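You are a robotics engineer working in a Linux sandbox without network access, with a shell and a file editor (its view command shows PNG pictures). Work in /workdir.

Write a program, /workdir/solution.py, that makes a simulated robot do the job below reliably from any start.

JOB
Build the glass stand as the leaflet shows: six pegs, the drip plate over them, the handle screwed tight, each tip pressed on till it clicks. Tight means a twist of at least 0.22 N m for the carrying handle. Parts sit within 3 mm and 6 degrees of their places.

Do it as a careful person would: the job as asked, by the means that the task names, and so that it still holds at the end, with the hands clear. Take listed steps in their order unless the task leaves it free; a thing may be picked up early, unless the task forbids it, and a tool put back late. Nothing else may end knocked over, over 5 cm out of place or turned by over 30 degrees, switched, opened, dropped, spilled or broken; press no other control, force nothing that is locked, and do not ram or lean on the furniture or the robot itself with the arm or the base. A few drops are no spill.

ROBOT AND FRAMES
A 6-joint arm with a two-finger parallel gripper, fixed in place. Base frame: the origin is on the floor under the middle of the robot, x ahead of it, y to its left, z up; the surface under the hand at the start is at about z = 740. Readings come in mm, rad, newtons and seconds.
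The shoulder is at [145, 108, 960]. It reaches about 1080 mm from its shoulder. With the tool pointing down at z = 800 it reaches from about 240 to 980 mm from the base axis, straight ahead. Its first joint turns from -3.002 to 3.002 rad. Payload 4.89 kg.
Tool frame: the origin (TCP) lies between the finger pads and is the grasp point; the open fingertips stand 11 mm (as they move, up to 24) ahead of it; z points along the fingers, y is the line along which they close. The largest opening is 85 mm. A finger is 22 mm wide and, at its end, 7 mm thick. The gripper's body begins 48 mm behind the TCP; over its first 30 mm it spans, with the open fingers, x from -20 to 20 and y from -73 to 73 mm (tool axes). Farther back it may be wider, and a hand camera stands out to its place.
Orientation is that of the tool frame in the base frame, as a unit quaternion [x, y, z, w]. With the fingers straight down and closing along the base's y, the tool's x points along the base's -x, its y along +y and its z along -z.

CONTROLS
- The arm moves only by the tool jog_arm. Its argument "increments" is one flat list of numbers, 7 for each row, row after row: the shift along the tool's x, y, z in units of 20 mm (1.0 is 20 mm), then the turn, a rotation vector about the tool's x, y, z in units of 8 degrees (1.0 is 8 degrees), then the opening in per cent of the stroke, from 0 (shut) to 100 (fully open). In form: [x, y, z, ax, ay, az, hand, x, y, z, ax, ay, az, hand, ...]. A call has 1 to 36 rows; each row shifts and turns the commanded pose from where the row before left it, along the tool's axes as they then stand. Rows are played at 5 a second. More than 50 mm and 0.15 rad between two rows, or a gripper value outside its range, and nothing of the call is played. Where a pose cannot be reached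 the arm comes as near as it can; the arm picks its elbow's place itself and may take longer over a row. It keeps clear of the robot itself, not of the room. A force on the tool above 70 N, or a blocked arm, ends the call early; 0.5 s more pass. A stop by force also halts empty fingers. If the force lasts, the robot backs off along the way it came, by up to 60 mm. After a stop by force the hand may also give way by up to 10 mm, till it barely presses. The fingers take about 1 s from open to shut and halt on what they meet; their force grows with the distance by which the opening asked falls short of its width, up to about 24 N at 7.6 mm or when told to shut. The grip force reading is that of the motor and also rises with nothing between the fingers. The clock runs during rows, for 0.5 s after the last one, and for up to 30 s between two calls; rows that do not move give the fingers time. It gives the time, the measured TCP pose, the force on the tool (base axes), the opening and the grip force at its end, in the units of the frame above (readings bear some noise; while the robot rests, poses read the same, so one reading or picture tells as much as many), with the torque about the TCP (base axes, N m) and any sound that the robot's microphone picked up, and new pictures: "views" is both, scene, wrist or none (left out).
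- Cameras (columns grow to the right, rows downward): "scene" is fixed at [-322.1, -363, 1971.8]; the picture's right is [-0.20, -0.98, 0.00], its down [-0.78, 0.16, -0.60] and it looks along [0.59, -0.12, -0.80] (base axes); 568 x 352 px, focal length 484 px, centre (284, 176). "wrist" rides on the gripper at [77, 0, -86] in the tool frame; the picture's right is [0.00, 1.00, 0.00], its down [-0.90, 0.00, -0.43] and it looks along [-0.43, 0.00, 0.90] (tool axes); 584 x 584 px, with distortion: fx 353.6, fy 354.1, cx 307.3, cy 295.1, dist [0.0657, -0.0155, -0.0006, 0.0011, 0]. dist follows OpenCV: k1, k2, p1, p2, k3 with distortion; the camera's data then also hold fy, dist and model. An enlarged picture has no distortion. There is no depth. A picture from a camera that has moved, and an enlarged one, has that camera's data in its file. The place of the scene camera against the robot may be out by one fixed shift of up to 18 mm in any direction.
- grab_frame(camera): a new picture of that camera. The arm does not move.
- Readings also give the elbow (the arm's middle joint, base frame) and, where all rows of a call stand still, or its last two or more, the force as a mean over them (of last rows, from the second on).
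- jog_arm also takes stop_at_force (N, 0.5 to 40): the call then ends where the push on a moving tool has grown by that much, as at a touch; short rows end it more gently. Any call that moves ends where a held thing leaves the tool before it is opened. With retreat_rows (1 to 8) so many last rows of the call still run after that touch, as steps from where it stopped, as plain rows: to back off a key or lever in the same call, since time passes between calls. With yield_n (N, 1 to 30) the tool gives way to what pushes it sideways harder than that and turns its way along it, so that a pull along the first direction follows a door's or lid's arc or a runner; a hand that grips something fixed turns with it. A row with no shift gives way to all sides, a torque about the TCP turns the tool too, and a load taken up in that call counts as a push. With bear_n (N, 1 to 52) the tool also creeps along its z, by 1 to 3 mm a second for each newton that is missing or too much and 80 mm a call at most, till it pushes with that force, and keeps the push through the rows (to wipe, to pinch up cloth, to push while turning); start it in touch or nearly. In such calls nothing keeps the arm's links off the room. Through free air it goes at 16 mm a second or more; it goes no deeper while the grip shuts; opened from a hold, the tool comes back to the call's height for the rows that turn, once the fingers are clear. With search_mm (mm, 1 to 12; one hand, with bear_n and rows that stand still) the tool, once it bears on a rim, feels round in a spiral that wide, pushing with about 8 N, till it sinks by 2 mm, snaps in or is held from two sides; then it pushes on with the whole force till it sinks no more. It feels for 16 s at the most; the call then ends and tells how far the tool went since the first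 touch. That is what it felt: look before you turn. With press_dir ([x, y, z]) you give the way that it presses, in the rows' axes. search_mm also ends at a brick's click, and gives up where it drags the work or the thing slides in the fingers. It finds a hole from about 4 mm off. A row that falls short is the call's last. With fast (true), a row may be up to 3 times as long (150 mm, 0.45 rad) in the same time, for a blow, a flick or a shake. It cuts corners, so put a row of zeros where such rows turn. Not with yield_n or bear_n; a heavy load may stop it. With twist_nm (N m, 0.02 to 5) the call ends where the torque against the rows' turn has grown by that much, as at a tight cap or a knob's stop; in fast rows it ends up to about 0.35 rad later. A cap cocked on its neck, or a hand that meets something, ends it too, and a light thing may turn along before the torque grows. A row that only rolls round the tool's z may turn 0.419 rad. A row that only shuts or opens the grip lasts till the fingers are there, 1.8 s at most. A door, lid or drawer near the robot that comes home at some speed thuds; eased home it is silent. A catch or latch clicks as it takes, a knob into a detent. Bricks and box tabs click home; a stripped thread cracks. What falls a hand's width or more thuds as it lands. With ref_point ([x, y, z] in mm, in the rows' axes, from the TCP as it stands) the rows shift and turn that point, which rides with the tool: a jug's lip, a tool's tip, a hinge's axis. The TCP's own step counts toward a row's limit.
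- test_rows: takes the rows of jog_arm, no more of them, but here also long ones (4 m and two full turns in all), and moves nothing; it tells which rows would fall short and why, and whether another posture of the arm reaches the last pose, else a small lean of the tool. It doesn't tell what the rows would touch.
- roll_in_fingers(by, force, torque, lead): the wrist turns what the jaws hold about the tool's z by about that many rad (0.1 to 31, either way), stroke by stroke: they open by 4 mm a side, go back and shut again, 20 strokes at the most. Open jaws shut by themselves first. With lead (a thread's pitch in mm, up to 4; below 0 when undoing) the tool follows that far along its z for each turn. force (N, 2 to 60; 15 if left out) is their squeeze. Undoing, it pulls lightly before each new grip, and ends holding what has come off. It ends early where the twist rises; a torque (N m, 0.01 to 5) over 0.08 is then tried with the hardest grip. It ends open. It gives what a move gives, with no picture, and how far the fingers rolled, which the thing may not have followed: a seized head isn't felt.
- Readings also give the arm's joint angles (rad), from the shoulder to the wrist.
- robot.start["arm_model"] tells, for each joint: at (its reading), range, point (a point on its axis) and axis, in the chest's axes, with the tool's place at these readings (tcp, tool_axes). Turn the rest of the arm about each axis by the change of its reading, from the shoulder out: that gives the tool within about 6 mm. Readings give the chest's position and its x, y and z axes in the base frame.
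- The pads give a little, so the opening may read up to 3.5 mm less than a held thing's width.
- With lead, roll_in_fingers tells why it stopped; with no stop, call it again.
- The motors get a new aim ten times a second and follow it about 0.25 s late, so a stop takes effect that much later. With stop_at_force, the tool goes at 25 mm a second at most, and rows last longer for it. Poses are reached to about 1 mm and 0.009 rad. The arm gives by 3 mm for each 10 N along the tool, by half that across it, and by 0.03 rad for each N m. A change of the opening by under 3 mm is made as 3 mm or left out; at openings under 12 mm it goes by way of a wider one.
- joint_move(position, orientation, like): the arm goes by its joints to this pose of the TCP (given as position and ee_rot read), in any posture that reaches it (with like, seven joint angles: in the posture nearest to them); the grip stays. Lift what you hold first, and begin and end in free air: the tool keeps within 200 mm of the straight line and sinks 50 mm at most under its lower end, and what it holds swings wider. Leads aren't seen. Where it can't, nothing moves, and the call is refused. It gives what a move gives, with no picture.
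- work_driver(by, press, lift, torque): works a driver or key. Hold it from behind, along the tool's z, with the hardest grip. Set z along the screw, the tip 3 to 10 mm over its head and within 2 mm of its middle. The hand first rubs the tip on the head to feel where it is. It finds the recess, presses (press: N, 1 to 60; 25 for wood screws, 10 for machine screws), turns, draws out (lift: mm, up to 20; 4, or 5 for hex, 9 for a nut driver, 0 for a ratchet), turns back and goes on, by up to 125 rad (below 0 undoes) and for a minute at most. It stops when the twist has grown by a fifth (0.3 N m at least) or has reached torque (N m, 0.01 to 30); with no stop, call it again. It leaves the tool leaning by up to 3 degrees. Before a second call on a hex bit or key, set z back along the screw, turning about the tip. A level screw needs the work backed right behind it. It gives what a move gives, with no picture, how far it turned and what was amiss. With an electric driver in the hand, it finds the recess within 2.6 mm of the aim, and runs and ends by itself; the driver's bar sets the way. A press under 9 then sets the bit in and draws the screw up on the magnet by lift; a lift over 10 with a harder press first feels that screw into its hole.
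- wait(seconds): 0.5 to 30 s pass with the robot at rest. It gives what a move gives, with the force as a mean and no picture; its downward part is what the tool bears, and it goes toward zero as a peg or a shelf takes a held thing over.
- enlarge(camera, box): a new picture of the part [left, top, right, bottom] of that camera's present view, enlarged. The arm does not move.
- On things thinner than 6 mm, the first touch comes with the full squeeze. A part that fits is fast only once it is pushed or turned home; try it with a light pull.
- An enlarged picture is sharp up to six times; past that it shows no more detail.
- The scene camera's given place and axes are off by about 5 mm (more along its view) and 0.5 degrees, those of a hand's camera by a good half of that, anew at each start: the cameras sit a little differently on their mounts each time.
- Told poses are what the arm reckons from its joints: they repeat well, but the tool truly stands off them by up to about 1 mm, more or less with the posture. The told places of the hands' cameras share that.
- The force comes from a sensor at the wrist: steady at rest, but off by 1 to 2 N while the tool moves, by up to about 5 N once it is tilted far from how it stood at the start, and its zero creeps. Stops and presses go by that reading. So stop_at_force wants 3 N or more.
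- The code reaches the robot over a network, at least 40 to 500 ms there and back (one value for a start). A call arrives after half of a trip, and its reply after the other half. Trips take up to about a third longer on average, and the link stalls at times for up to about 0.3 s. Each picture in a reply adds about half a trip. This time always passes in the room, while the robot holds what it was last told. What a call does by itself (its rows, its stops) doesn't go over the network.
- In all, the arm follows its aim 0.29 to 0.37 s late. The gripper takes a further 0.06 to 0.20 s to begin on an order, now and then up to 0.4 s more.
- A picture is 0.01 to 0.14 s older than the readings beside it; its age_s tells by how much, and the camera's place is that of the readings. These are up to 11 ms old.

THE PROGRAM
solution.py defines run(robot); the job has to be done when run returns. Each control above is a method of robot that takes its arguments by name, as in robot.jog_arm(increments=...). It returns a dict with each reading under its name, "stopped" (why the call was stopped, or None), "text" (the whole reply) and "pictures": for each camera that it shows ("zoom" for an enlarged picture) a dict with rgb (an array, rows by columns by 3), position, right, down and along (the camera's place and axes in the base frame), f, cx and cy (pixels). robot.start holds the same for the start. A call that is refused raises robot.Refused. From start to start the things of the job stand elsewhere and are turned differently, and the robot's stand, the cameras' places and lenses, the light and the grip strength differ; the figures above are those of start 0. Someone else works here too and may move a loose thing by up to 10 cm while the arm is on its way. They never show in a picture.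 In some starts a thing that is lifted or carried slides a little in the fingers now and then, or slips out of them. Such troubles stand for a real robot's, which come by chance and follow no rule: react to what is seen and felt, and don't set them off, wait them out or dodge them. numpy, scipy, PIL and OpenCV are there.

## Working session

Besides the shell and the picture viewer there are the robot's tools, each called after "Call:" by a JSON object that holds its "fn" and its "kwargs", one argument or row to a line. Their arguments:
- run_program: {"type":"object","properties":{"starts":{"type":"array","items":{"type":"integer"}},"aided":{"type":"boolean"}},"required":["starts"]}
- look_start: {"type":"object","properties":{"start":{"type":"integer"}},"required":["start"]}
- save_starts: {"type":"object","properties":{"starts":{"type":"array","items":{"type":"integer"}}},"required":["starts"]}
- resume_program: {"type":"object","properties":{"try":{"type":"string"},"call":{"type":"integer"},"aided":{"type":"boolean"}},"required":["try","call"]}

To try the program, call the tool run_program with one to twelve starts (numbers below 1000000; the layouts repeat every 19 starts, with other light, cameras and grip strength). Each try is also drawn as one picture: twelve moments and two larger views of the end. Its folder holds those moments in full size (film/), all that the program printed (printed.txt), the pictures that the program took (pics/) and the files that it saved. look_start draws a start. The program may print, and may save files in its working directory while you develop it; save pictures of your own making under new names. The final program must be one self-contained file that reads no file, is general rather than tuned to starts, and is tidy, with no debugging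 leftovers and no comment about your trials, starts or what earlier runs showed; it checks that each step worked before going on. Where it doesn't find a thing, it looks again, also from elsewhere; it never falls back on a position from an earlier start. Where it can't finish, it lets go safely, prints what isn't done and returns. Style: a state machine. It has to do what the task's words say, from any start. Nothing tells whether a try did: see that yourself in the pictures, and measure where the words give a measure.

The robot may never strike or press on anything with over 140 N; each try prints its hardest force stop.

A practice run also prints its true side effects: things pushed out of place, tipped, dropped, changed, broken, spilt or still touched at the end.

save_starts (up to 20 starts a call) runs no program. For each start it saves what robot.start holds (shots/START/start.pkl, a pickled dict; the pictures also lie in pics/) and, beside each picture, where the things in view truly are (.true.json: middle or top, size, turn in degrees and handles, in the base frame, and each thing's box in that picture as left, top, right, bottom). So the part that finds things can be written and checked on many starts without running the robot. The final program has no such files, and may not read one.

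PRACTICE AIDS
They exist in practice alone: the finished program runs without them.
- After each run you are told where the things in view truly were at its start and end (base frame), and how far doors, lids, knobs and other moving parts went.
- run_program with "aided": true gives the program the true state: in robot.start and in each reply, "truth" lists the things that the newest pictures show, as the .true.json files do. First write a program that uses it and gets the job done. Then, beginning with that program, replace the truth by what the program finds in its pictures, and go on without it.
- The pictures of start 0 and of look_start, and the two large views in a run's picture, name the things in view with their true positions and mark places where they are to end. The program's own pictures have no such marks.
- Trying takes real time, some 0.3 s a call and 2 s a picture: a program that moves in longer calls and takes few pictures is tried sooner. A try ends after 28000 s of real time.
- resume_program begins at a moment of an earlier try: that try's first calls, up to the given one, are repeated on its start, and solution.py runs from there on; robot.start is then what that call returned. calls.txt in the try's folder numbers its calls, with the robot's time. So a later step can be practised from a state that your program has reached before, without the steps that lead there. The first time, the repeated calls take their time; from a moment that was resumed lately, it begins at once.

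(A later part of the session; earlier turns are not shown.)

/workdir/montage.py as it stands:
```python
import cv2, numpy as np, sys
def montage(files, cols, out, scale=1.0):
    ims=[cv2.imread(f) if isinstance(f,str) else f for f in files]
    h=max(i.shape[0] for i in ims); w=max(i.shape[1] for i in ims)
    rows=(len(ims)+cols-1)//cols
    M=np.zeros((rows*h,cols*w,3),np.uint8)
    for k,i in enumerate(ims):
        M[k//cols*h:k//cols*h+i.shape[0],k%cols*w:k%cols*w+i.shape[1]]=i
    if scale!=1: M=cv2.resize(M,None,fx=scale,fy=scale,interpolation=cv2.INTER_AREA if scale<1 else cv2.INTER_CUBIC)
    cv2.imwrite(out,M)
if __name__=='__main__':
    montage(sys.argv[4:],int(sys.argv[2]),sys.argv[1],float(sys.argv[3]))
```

View /workdir/m1.png

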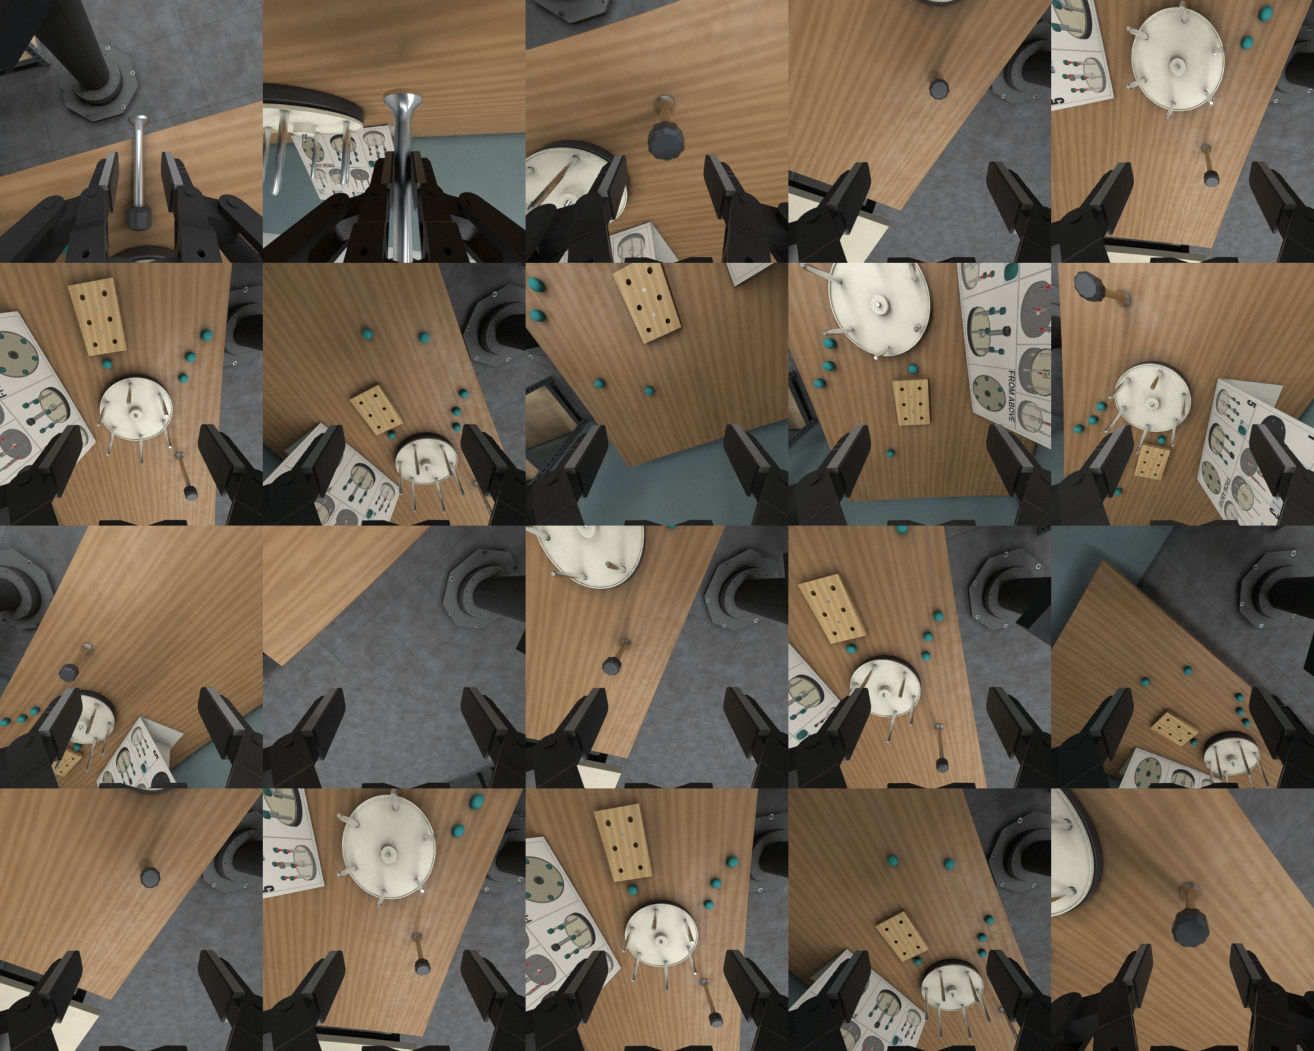

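View /workdir/m2.png

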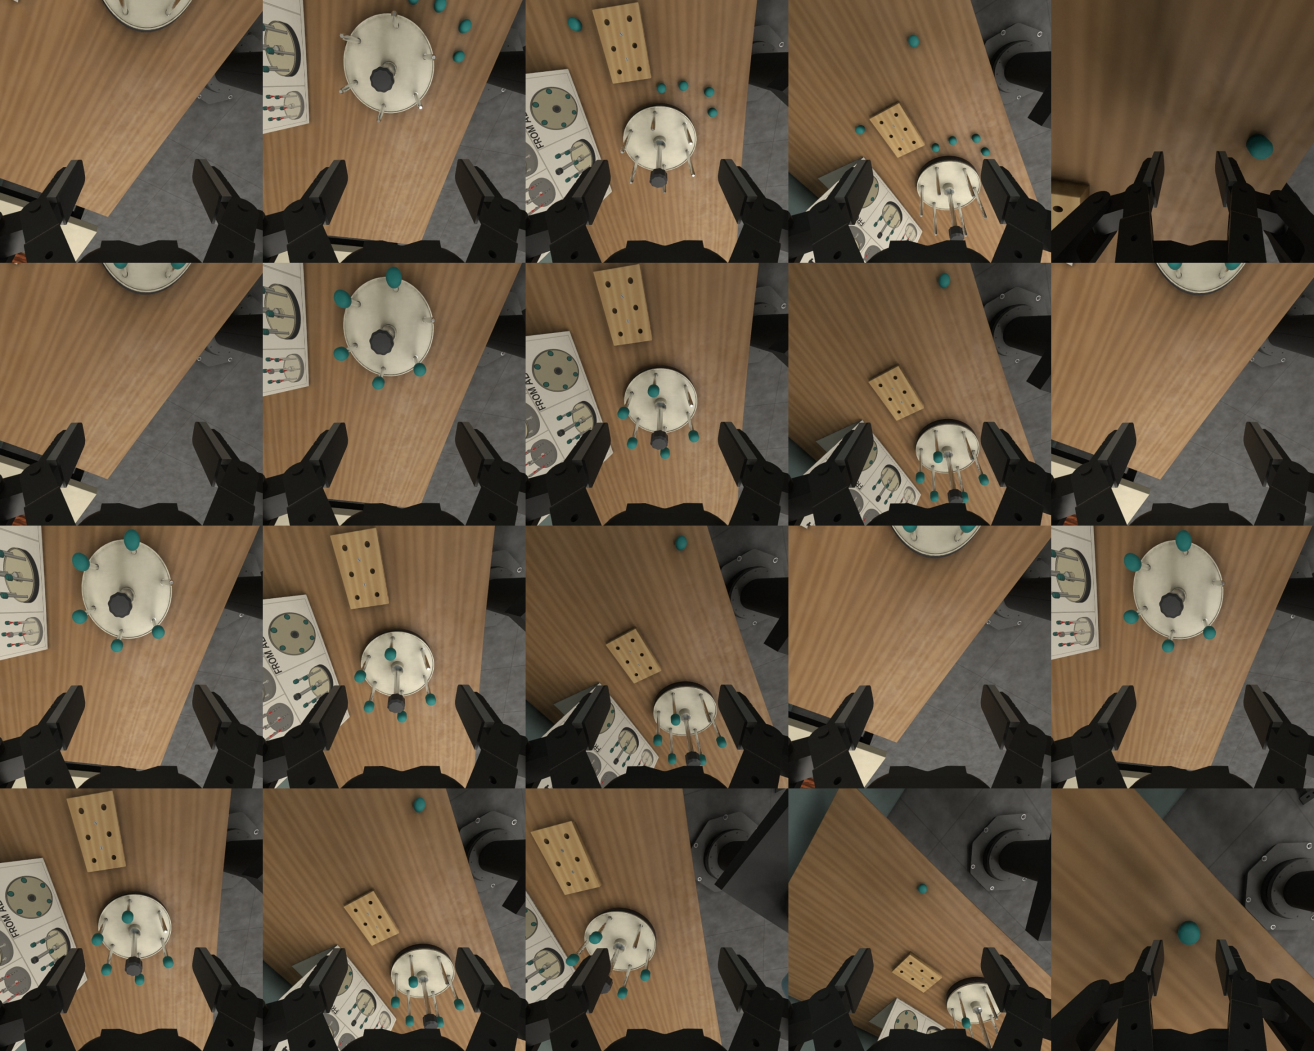

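View /workdir/v1.png

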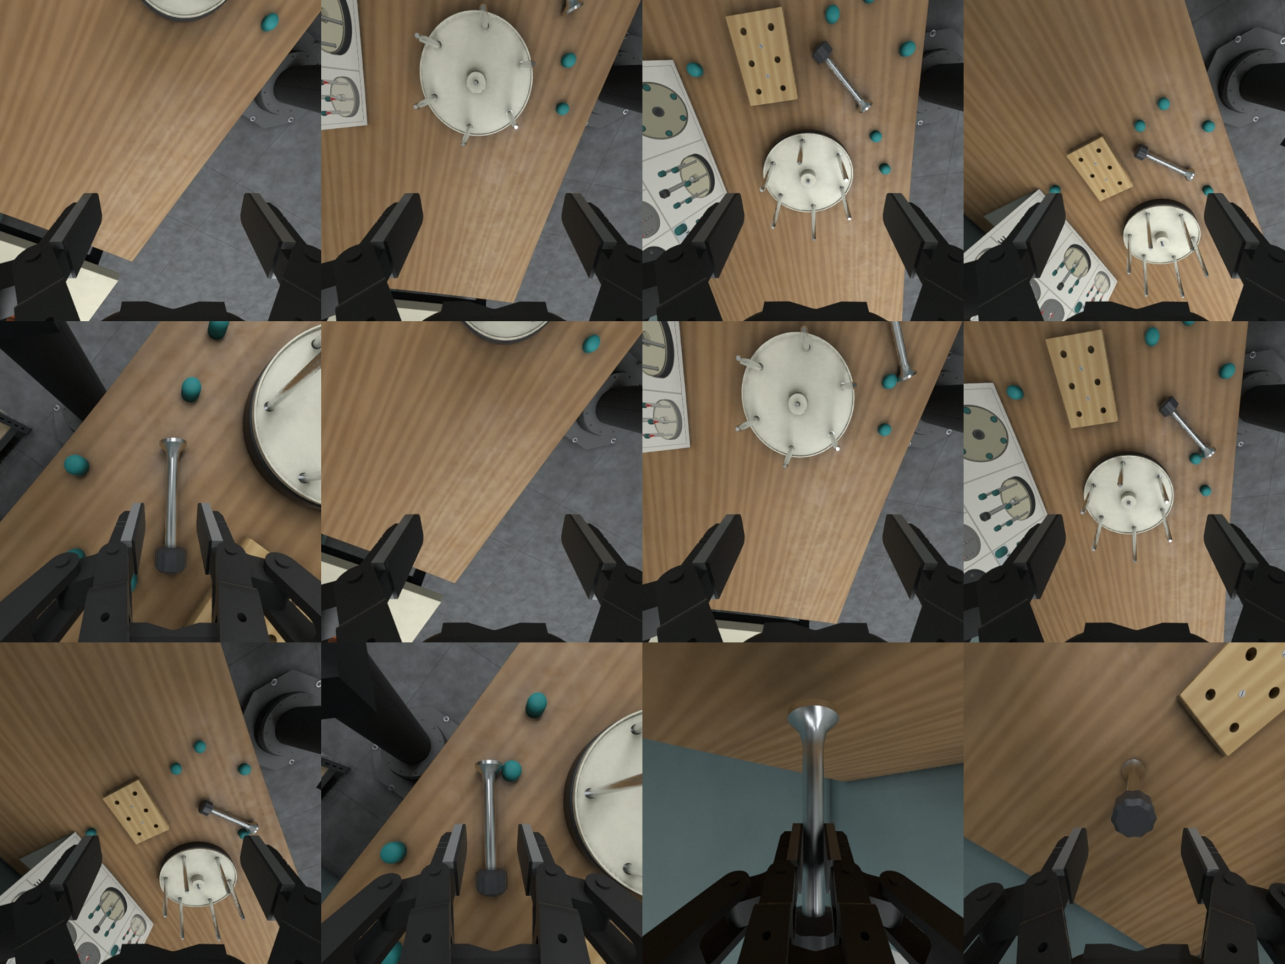

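```bash
cd /workdir; cat dev.py | head -80; cat build.sh; ls src; sed -n 1,33p solution.py; sed -n 140,430p solution.py
```

```text
import sys,glob,pickle,json,math,os,time
import numpy as np, cv2
from montage import montage
np.set_printoptions(suppress=True,precision=2,linewidth=200)
for f in sorted(glob.glob('/workdir/src/[a-y]_*.py')): exec(compile(open(f).read(),f,'exec'))
RUNS=sorted(glob.glob('/workdir/runs/01[01]_start*'))
def raw(d,n): return pickle.load(open(f'{d}/{n}.pkl','rb'))
def lv(d,n,mount=None,w=85):
    r=raw(d,n); tool=Pose(r['p'],r['R'])
    hid=[tool.apply(b) for b in hand_cover(w)] if 'hand_cover' in globals() and 'dist' in r['pic'] else []
    v=View(r['pic'],mount,hid); v.rgb=r['pic']['rgb']; v.tool=tool; v.truth=r['truth']; return v
def th(v,name): return [t for t in v.truth if t['name']==name]
def draw(v,pose,pieces,size=300,pad=12,free=False):
    pts=np.vstack([s for _,_,s,_ in outline(v,pose,pieces)]); lo=pts.min(0)-pad; hi=pts.max(0)+pad; c=(lo+hi)/2; h=(hi-lo).max()/2; k=size/(2*h)
    M=np.array([[k,0,size/2-k*c[0]],[0,k,size/2-k*c[1]]])
    src=v.rgb[...,::-1].copy()
    if free: src[v.free==0,2]=160
    im=cv2.warpAffine(src,M,(size,size),flags=cv2.INTER_CUBIC)
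    for p in pts: cv2.circle(im,tuple(np.rint((p-c)*k+size/2).astype(int)),1,(0,0,255),-1)
    return im
def resid(v,pose,pieces,span=2):
    out=[]
    for piece,local,spots,normals in outline(v,pose,pieces):
        o,s,seen=find_edges(v,piece,spots,normals,span); k=seen&(s>0.03)
        depth=np.linalg.norm(pose.apply(local)-v.camera.p,axis=1)
        out.append((o*depth/v.focal[0])[k])
    return out
def scene(d):
    st=pickle.load(open(f'{d}/start.pkl','rb')); v=View(st['pictures']['scene']); v.rgb=st['pictures']['scene']['rgb']; v.truth=st.get('truth'); return v
def show(m,lo=0,hi=1):
    im=np.clip((np.nan_to_num(m.astype(float),nan=lo)-lo)/(hi-lo)*255,0,255).astype(np.uint8); im=cv2.cvtColor(im,cv2.COLOR_GRAY2BGR); im[np.isnan(m.astype(float))]=(90,0,0); return im[::-1].copy()
from PIL import Image
def recs(d): return pickle.load(open(f'/workdir/runs/{d}/rec.pkl','rb'))
def picfile(d,n):
    fs=sorted((f for f in glob.glob(f'/workdir/runs/{d}/pics/*.png') if not os.path.basename(f).startswith('000')),key=lambda f:int(os.path.basename(f).split('_')[0]))
    ns=[r['n'] for r in recs(d)]; return fs[len(fs)-len(ns)+ns.index(n)]
def rv(d,n,mount=None):
    r=next(r for r in recs(d) if r['n']==n); pic=dict(r['pic']); pic['rgb']=np.array(Image.open(picfile(d,n)).convert('RGB'))
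    tool=Pose(r['p'],r['R']); v=View(pic,r['mount'] if mount is None else mount,[tool.apply(b) for b in hand_cover(r['w'])]) if r['cam']=='wrist' else View(pic)
    v.rgb=pic['rgb']; v.tool=tool; v.truth=r['truth']; v.rec=r; return v
def linkage(d):
    st=pickle.load(open(f"/workdir/shots/{int(d.split('start')[1])%19}/start.pkl",'rb'))
    class R: start=st
    return Arm(R).linkage
def bench_at(d,n):
    """bench as of the last survey before call n"""
    import re
    txt=open(f'/workdir/runs/{d}/log.txt').read(); m=re.search(r'table ([\d.]+) base \[(.*?)\]',txt)
    b=Bench(); b.table=float(m.group(1)); p=np.array(m.group(2).split(),float)
    cal=[rv(d,r['n']) for r in recs(d) if r['state']=='calibrate']
    b.base=next(x for x in (find_wheel([v],Grid(p,200,3),b.table,BASE) for v in cal[::-1]) if x is not None); b.base.p=p
    groups=[];prev=None
    for r in recs(d):
        if r['n']>n: break
        if r['state']=='survey':
            if prev!='survey' or len(groups[-1])>=4 and r['n']-groups[-1][-1]>4: groups.append([])
            groups[-1].append(r['n'])
        prev=r['state']
    for g in (groups[:1]+groups[1:][-1:]):
        vs=[rv(d,k) for k in g]; b.inspect(vs); b.chart(vs)
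    b.views=vs
    return b
#!/bin/bash
cd /workdir
if [ "$1" = final ]; then cat src/[a-y]_*.py > solution.py; else cat src/[a-z]_*.py > solution.py; fi
python3 -m py_compile solution.py && wc -l solution.py
a_head.py
b_view.py
c_hand.py
e_survey.py
f_plan.py
g_job.py
z_dev.py
"""Builds the glass stand: six pegs, the drip plate, the handle, six tips.

Lengths are in mm, angles in rad, and places in the robot's base frame.
"""
import contextlib
import copy
import itertools
import math
from dataclasses import dataclass, replace
from enum import Enum

import cv2
import numpy as np
from scipy import ndimage
from scipy.optimize import least_squares
from scipy.spatial.distance import cdist
from scipy.spatial.transform import Rotation

UP = np.array([0.0, 0.0, 1.0])
SIXTH = math.pi / 3
NOMINAL_TABLE = 740.0

# The kit.
BASE_RADIUS, BASE_HEIGHT, HOLE_CIRCLE, STUD_HEIGHT = 110.0, 22.0, 90.0, 62.0
PEG_LENGTH, PEG_FOOT, PEG_SPIGOT, PEG_COLLAR, PEG_RADIUS = 137.0, 5.0, 17.0, 21.0, 5.0
PEG_TOP, HOLDER_PITCH = PEG_FOOT + PEG_LENGTH, 50.0
PLATE_RADIUS, PLATE_FLOOR, PLATE_HEIGHT, PLATE_SEAT, HUB_RADIUS = 108.0, 4.0, 24.0, 26.0, 18.0
HANDLE_LENGTH, KNOB_MIDDLE, KNOB_RADIUS, SHAFT_RADIUS = 151.0, 138.0, 18.0, 7.0
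HANDLE_SEAT, THREAD_LENGTH = PLATE_SEAT + PLATE_HEIGHT, 5.0
TIP_RADIUS, TIP_HEIGHT, TIP_SEAT = 12.5, 21.0, 127.5
LEAFLET_WIDTH, LEAFLET_DEPTH, LEAFLET_HEIGHT = 420.0, 193.0, 265.0


# ---------------------------------------------------------------- pictures

class View:
    """A picture with its camera, and maps of what its pixels look like."""

    def __init__(self, picture, mount=None, hidden=()):
        axes = np.array([picture["right"], picture["down"], picture["along"]], float).T
        u, _, vt = np.linalg.svd(axes)
        self.told = Pose(np.array(picture["position"], float), u @ vt)
        self.remount(np.zeros(6) if mount is None else mount)
        self.focal = np.array([picture["f"], picture.get("fy", picture["f"])], float)
        self.centre = np.array([picture["cx"], picture["cy"]], float) - 0.5
        self.dist = np.array(picture.get("dist", np.zeros(5)), float)

        rgb = cv2.GaussianBlur(np.asarray(picture["rgb"], np.float32), (0, 0), 0.7) + 6
        red, green, blue = np.moveaxis(rgb, 2, 0)
        self.free = np.ones(red.shape, np.uint8)
        for body in hidden:
            self.hide(body)
        warm, cool, light = np.log(red / blue), np.log(green / red), rgb.mean(2)
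        wood = (warm > 0.4) & (cool > -0.55) & (light > 45) & (self.free > 0)
        if wood.sum() < 2000:
            wood = (warm >= np.percentile(warm, 99))
        light = light / np.median(light[wood])
        pale = np.median(warm[wood]) - warm
        cool = cool - np.median(cool[wood])
        foreign = np.clip((pale - 0.22) / 0.25, 0, 1)
        teal = np.clip((cool - 0.62) / 0.3, 0, 1)
        self.maps = {
            "light": light,
            "pale": pale * np.minimum(light, 1),
            "green": (green - red) / np.median(red[wood] - green[wood] + 8),
            "foreign": foreign,
            "teal": teal,
            "dark": foreign * (1 - teal) * np.clip((1.0 - light) / 0.2, 0, 1),
            "black": foreign * (1 - teal) * np.clip((0.8 - light) / 0.15, 0, 1),
            "white": foreign * np.clip((light - 1.15) / 0.2, 0, 1),
            "grey": foreign * (1 - teal),
        }

    def copy(self):
        """The same view with a mask of its own."""
        twin = copy.copy(self)
        twin.free = self.free.copy()
        return twin

    def remount(self, mount):
        self.mount = mount
        self.camera = self.told.nudged(mount)

    def hide(self, body):
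        """Marks the pixels that a convex body covers as unusable."""
        local = self.camera.inverse().apply(body)
        local[:, 2] = np.maximum(local[:, 2], 5)
        pixels = local[:, :2] / local[:, 2:] * self.focal + self.centre
        cv2.fillConvexPoly(self.free, cv2.convexHull(np.rint(pixels).astype(np.int32)), 0)

    def hide_part(self, kind, pose):
        for piece in kind.shape:
            if piece.solid:
                self.hide(pose.apply((piece.points[:, None] + 2 * CORNERS).reshape(-1, 3)))

    def project(self, points):
        local = (np.asarray(points, float) - self.camera.p) @ self.camera.R
        depth = np.maximum(local[..., 2], 1e-3)
        x, y = local[..., 0] / depth, local[..., 1] / depth
        k1, k2, p1, p2, k3 = self.dist
        r2 = np.minimum(x * x + y * y, 2.0)
        gain = 1 + r2 * (k1 + r2 * (k2 + r2 * k3))
        return np.stack([x * gain + 2 * p1 * x * y + p2 * (r2 + 2 * x * x),
                         y * gain + p1 * (r2 + 2 * y * y) + 2 * p2 * x * y], -1) * self.focal + self.centre

    def read(self, name, pixels):
        """A map's values at these pixels, and which of them can be seen."""
        where = [np.clip(pixels[..., 1], -9, 9999), np.clip(pixels[..., 0], -9, 9999)]
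        return (ndimage.map_coordinates(self.maps[name], where, order=1, mode="nearest"),
                ndimage.map_coordinates(self.free, where, order=0, mode="constant") > 0)

    def sample(self, name, points):
        return self.read(name, self.project(points))


def share(views, name, points, otherwise=math.nan):
    """The mean of a map over those of the points that are seen, unless few of them are."""
    values, seen = (np.concatenate(part) for part in zip(*(view.sample(name, points) for view in views)))
    return float(values[seen].mean()) if seen.sum() >= 0.3 * len(points) else otherwise


@dataclass
class Piece:
    """A convex piece of a part, or a mark on it, and the maps that show its outline.

    sense says whether they fall (+1), rise (-1) or merely change (0) on the way out, and rough
    how far the true outline may stray from this one.
    """
    points: np.ndarray
    feature: str
    sense: int
    count: int = 32
    rough: float = 0.0
    solid: bool = True


def mark(points, feature, sense, count):
    return Piece(points, feature, sense, count, solid=False)


def outline(view, pose, pieces):
    """For each piece, points on its visible outline: in the part's frame, in the picture, and their normals."""
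    hulls = []
    for piece in pieces:
        pixels = view.project(pose.apply(piece.points)).astype(np.float32)
        order = cv2.convexHull(pixels, returnPoints=False).ravel()
        if len(order) >= 3:
            hulls.append((piece, pixels[order], piece.points[order]))
    for piece, pixels, points in hulls:
        sides = np.roll(pixels, -1, 0) - pixels
        lengths = np.linalg.norm(sides, axis=1) + 1e-9
        ends = np.cumsum(lengths)
        stops = (np.arange(piece.count) + 0.5) * ends[-1] / piece.count
        side = np.searchsorted(ends, stops)
        part = (1 - (ends[side] - stops) / lengths[side])[:, None]
        local = points[side] * (1 - part) + np.roll(points, -1, 0)[side] * part
        normals = sides[side, ::-1] * [1, -1] / lengths[side, None]
        spots = view.project(pose.apply(local))
        bare = np.ones(piece.count, bool)
        for other, cover, _ in hulls:
            if other is not piece and other.solid and piece.solid:
                bare &= [cv2.pointPolygonTest(cover, tuple(spot), True) < -1.5 for spot in spots]
        yield piece, local[bare], spots[bare], normals[bare]


def find_edges(view, piece, spots, normals, span):
    """Along each normal: the offset of the best edge within span pixels, its strength, and whether it is seen."""
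    offsets = np.arange(-span - 1.5, span + 1.51, 0.5)
    pixels = spots[:, None] + offsets[None, :, None] * normals[:, None]
    slope = 0
    for name in piece.feature.split("+"):
        values, seen = view.read(name, pixels)
        fall = (values[:, :-4] - values[:, 4:]) / 2
        slope = slope + (fall * piece.sense if piece.sense else np.abs(fall))
    offsets = offsets[2:-2]
    best = 1 + np.argmax((slope * np.exp(-0.5 * (offsets / (1.2 * span)) ** 2))[:, 1:-1], axis=1)
    before, peak, after = (slope[np.arange(len(best)), best + k] for k in (-1, 0, 1))
    shift = 0.25 * (before - after) / np.minimum(before - 2 * peak + after, -1e-6)
    return offsets[best] + np.clip(shift, -0.5, 0.5), peak, seen.all(axis=1)


NARROW, USUAL, WIDE = (5, 3, 2), (8, 5, 3, 2), (12, 8, 5, 3, 2)


def fit_part(views, pieces, guess, doubt, pivot=0.0, spans=USUAL, mount_doubt=(0,) * 6):
    """Lays a part's outline on the edges in the views.

    doubt says how far the guess may be off along and about each of its own axes; it turns about the
    point at height pivot. spans are the pixels within which edges are sought, round by round.
    With mount_doubt the camera's seat on the hand is fitted too and left in the views.
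    Returns the pose and the share of the outline in view that lies on edges.
    """
    doubt = np.array([*doubt, *mount_doubt], float)
    loose = doubt > 0

    def posed(x):
        change = np.zeros(12)
        change[loose] = x * doubt[loose]
        if loose[6:].any():
            for view in views:
                view.remount(change[6:])
        return guess.nudged(change[:6], UP * pivot)

    def misses(x, edges):
        pose = posed(x)
        return np.concatenate([((view.project(pose.apply(local)) - marks) * normals).sum(1)
                               for view, local, marks, normals, *_ in edges])

    x = np.zeros(loose.sum())
    for span in spans:
        edges = []
        for view in views:
            found = []
            for piece, local, spots, normals in outline(view, posed(x), pieces):
                stray = piece.rough * view.focal[0] / np.linalg.norm(guess.apply(piece.points[0]) - view.camera.p)
                offset, strength, seen = find_edges(view, piece, spots, normals, span + stray)
                marks = spots + offset[:, None] * normals
                found.append([a[seen] for a in (local, marks, normals, strength, np.full(len(seen), stray))])
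            if found:
                edges.append((view, *(np.concatenate(column) for column in zip(*found))))
        if sum(len(edge[1]) for edge in edges) < 12:
            return guess, 0.0
        strength, stray = (np.concatenate([edge[k] for edge in edges]) for k in (4, 5))
        weight, scale = np.clip(strength / 0.06, 0, 1), max(0.6, span / 4) + stray / 2

        def cost(x):
            miss = misses(x, edges) / scale
            return np.concatenate([weight * miss / (1 + miss ** 2) ** 0.4, x])

        x = least_squares(cost, x, max_nfev=15).x
    return posed(x), float(np.mean((np.abs(misses(x, edges)) < 1.2 + stray) & (weight > 0.4)))


BASE_SHAPE = [Piece(lathe((BASE_RADIUS - 0.3, 0), (BASE_RADIUS - 0.3, BASE_HEIGHT - 1), count=120), "pale", 1, 100),
              mark(ring(16.1, PLATE_SEAT), "light", 1, 40)] + [
    mark(ring(5.6, BASE_HEIGHT - 2, hole), "light", -1, 16) for hole in HOLES]
PLATE_SHAPE = [Piece(lathe((PLATE_RADIUS - 1, 0), (PLATE_RADIUS, 8), count=120), "pale+light", 1, 60),
               mark(ring(4.3, PLATE_HEIGHT), "light", -1, 20)] + [
    mark(ring(5.9, PLATE_FLOOR, hole), "light", -1, 20) for hole in HOLES]
PEG_SHAPE = [Piece(lathe((8.9, PEG_SPIGOT), (8.9, PEG_COLLAR)), "pale+light", 0, 36),
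             Piece(lathe((4.9, PEG_COLLAR), (4.9, PEG_LENGTH - 8), (2.8, PEG_LENGTH)), "pale+light", 0, 36),
             mark(ring(2.9, PEG_LENGTH), "pale+light", 0, 24)]
HANDLE_SHAPE = [Piece(lathe((16, 1.5), (16, 4), (SHAFT_RADIUS, 14)), "pale+light", 0, 32),
                Piece(lathe((6.5, 20), (6.5, 128)), "pale+light", 0, 24, rough=0.5),
                Piece(lathe((15.5, 128), (KNOB_RADIUS, 130.5), (KNOB_RADIUS, 148.5), (15.5, HANDLE_LENGTH)),
                      "light", -1, 64, rough=0.9)]
TIP_SHAPE = [Piece(lathe((10.5, 0), (12.45, 2), (12.45, 13.4), (11.85, 16.5), (10, 19.1), (7.4, 21), (4.3, 21.5)),
                   "green+light", 0, 48)]


def rod_balls(radius, low, high):
    """Balls (x, y, z, radius) that fill an upright rod."""
    heights = np.linspace(low + radius, high - radius, max(1, round((high - low) / radius / 1.5)))
    return np.array([(0, 0, z, radius) for z in heights], float)


def disc_balls(radius, low, high):
    """Balls that fill a level disc."""
    size = (high - low) / 2
    pitch = max(1.3 * size, 9)
    circles = np.linspace(0, radius - size, 1 + math.ceil((radius - size) / pitch))
    middles = np.vstack([ring(r, low + size, count=1 + int(2 * math.pi * r / pitch)) for r in circles])
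    return np.column_stack([middles, np.full(len(middles), size)])


def moved(balls, pose):
    return np.column_stack([pose.apply(balls[:, :3]), balls[:, 3]])


@dataclass(eq=False)
class Kind:
    """A kind of part. Its frame has z along its axis and the origin at its foot.

    It is known by its outline, of which at least least_fit must show, and by the look of a patch on it.
    """
    name: str
    length: float
    radius: float
    shape: list
    least_fit: float
    look: str
    patch: np.ndarray
    balls: np.ndarray

    def likeness(self, views, pose):
        """How much the patch of a part in this pose looks as it should; nan if it is hidden."""
        return share(views, self.look, pose.apply(self.patch))


BASE = Kind("base", BASE_HEIGHT, BASE_RADIUS, BASE_SHAPE, 0.5, "dark", ring(55, BASE_HEIGHT - 2),
            np.vstack([disc_balls(BASE_RADIUS, 0, BASE_HEIGHT), rod_balls(4, BASE_HEIGHT, STUD_HEIGHT)]))
PEG = Kind("peg", PEG_LENGTH, 9, PEG_SHAPE, 0.52, "grey", ring(7, PEG_COLLAR),
           np.vstack([rod_balls(PEG_RADIUS, 0, PEG_LENGTH), disc_balls(9, PEG_SPIGOT - 1, PEG_COLLAR + 1)]))
PLATE = Kind("drip plate", PLATE_HEIGHT, PLATE_RADIUS, PLATE_SHAPE, 0.5, "white", ring(55, PLATE_FLOOR),
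             np.vstack([disc_balls(PLATE_RADIUS, 0, 8), disc_balls(HUB_RADIUS, 8, PLATE_HEIGHT)]))
HANDLE = Kind("handle", HANDLE_LENGTH, 17, HANDLE_SHAPE, 0.4, "dark", ring(6, KNOB_MIDDLE),
              np.vstack([disc_balls(16, 0, 8), rod_balls(SHAFT_RADIUS, 4, 130), disc_balls(19, 127, HANDLE_LENGTH)]))
TIP = Kind("tip", TIP_HEIGHT, TIP_RADIUS, TIP_SHAPE, 0.5, "teal", ring(5, 14), disc_balls(TIP_RADIUS, 0, TIP_HEIGHT))


@dataclass(eq=False)
class Thing:
    kind: Kind
    pose: Pose

    @property
    def balls(self):
        return moved(self.kind.balls, self.pose)

    @property
    def middle(self):
        return self.pose.at(self.kind.length / 2)

    @property
    def upright(self):
        return self.pose.lean < 0.5


# ---------------------------------------------------------------- the hand and the arm

STROKE, LINK_RADIUS, REACH = 85.0, 52.0, 1120.0
GRIP_GIVE, ARM_GIVE = 7.0, 0.3
```

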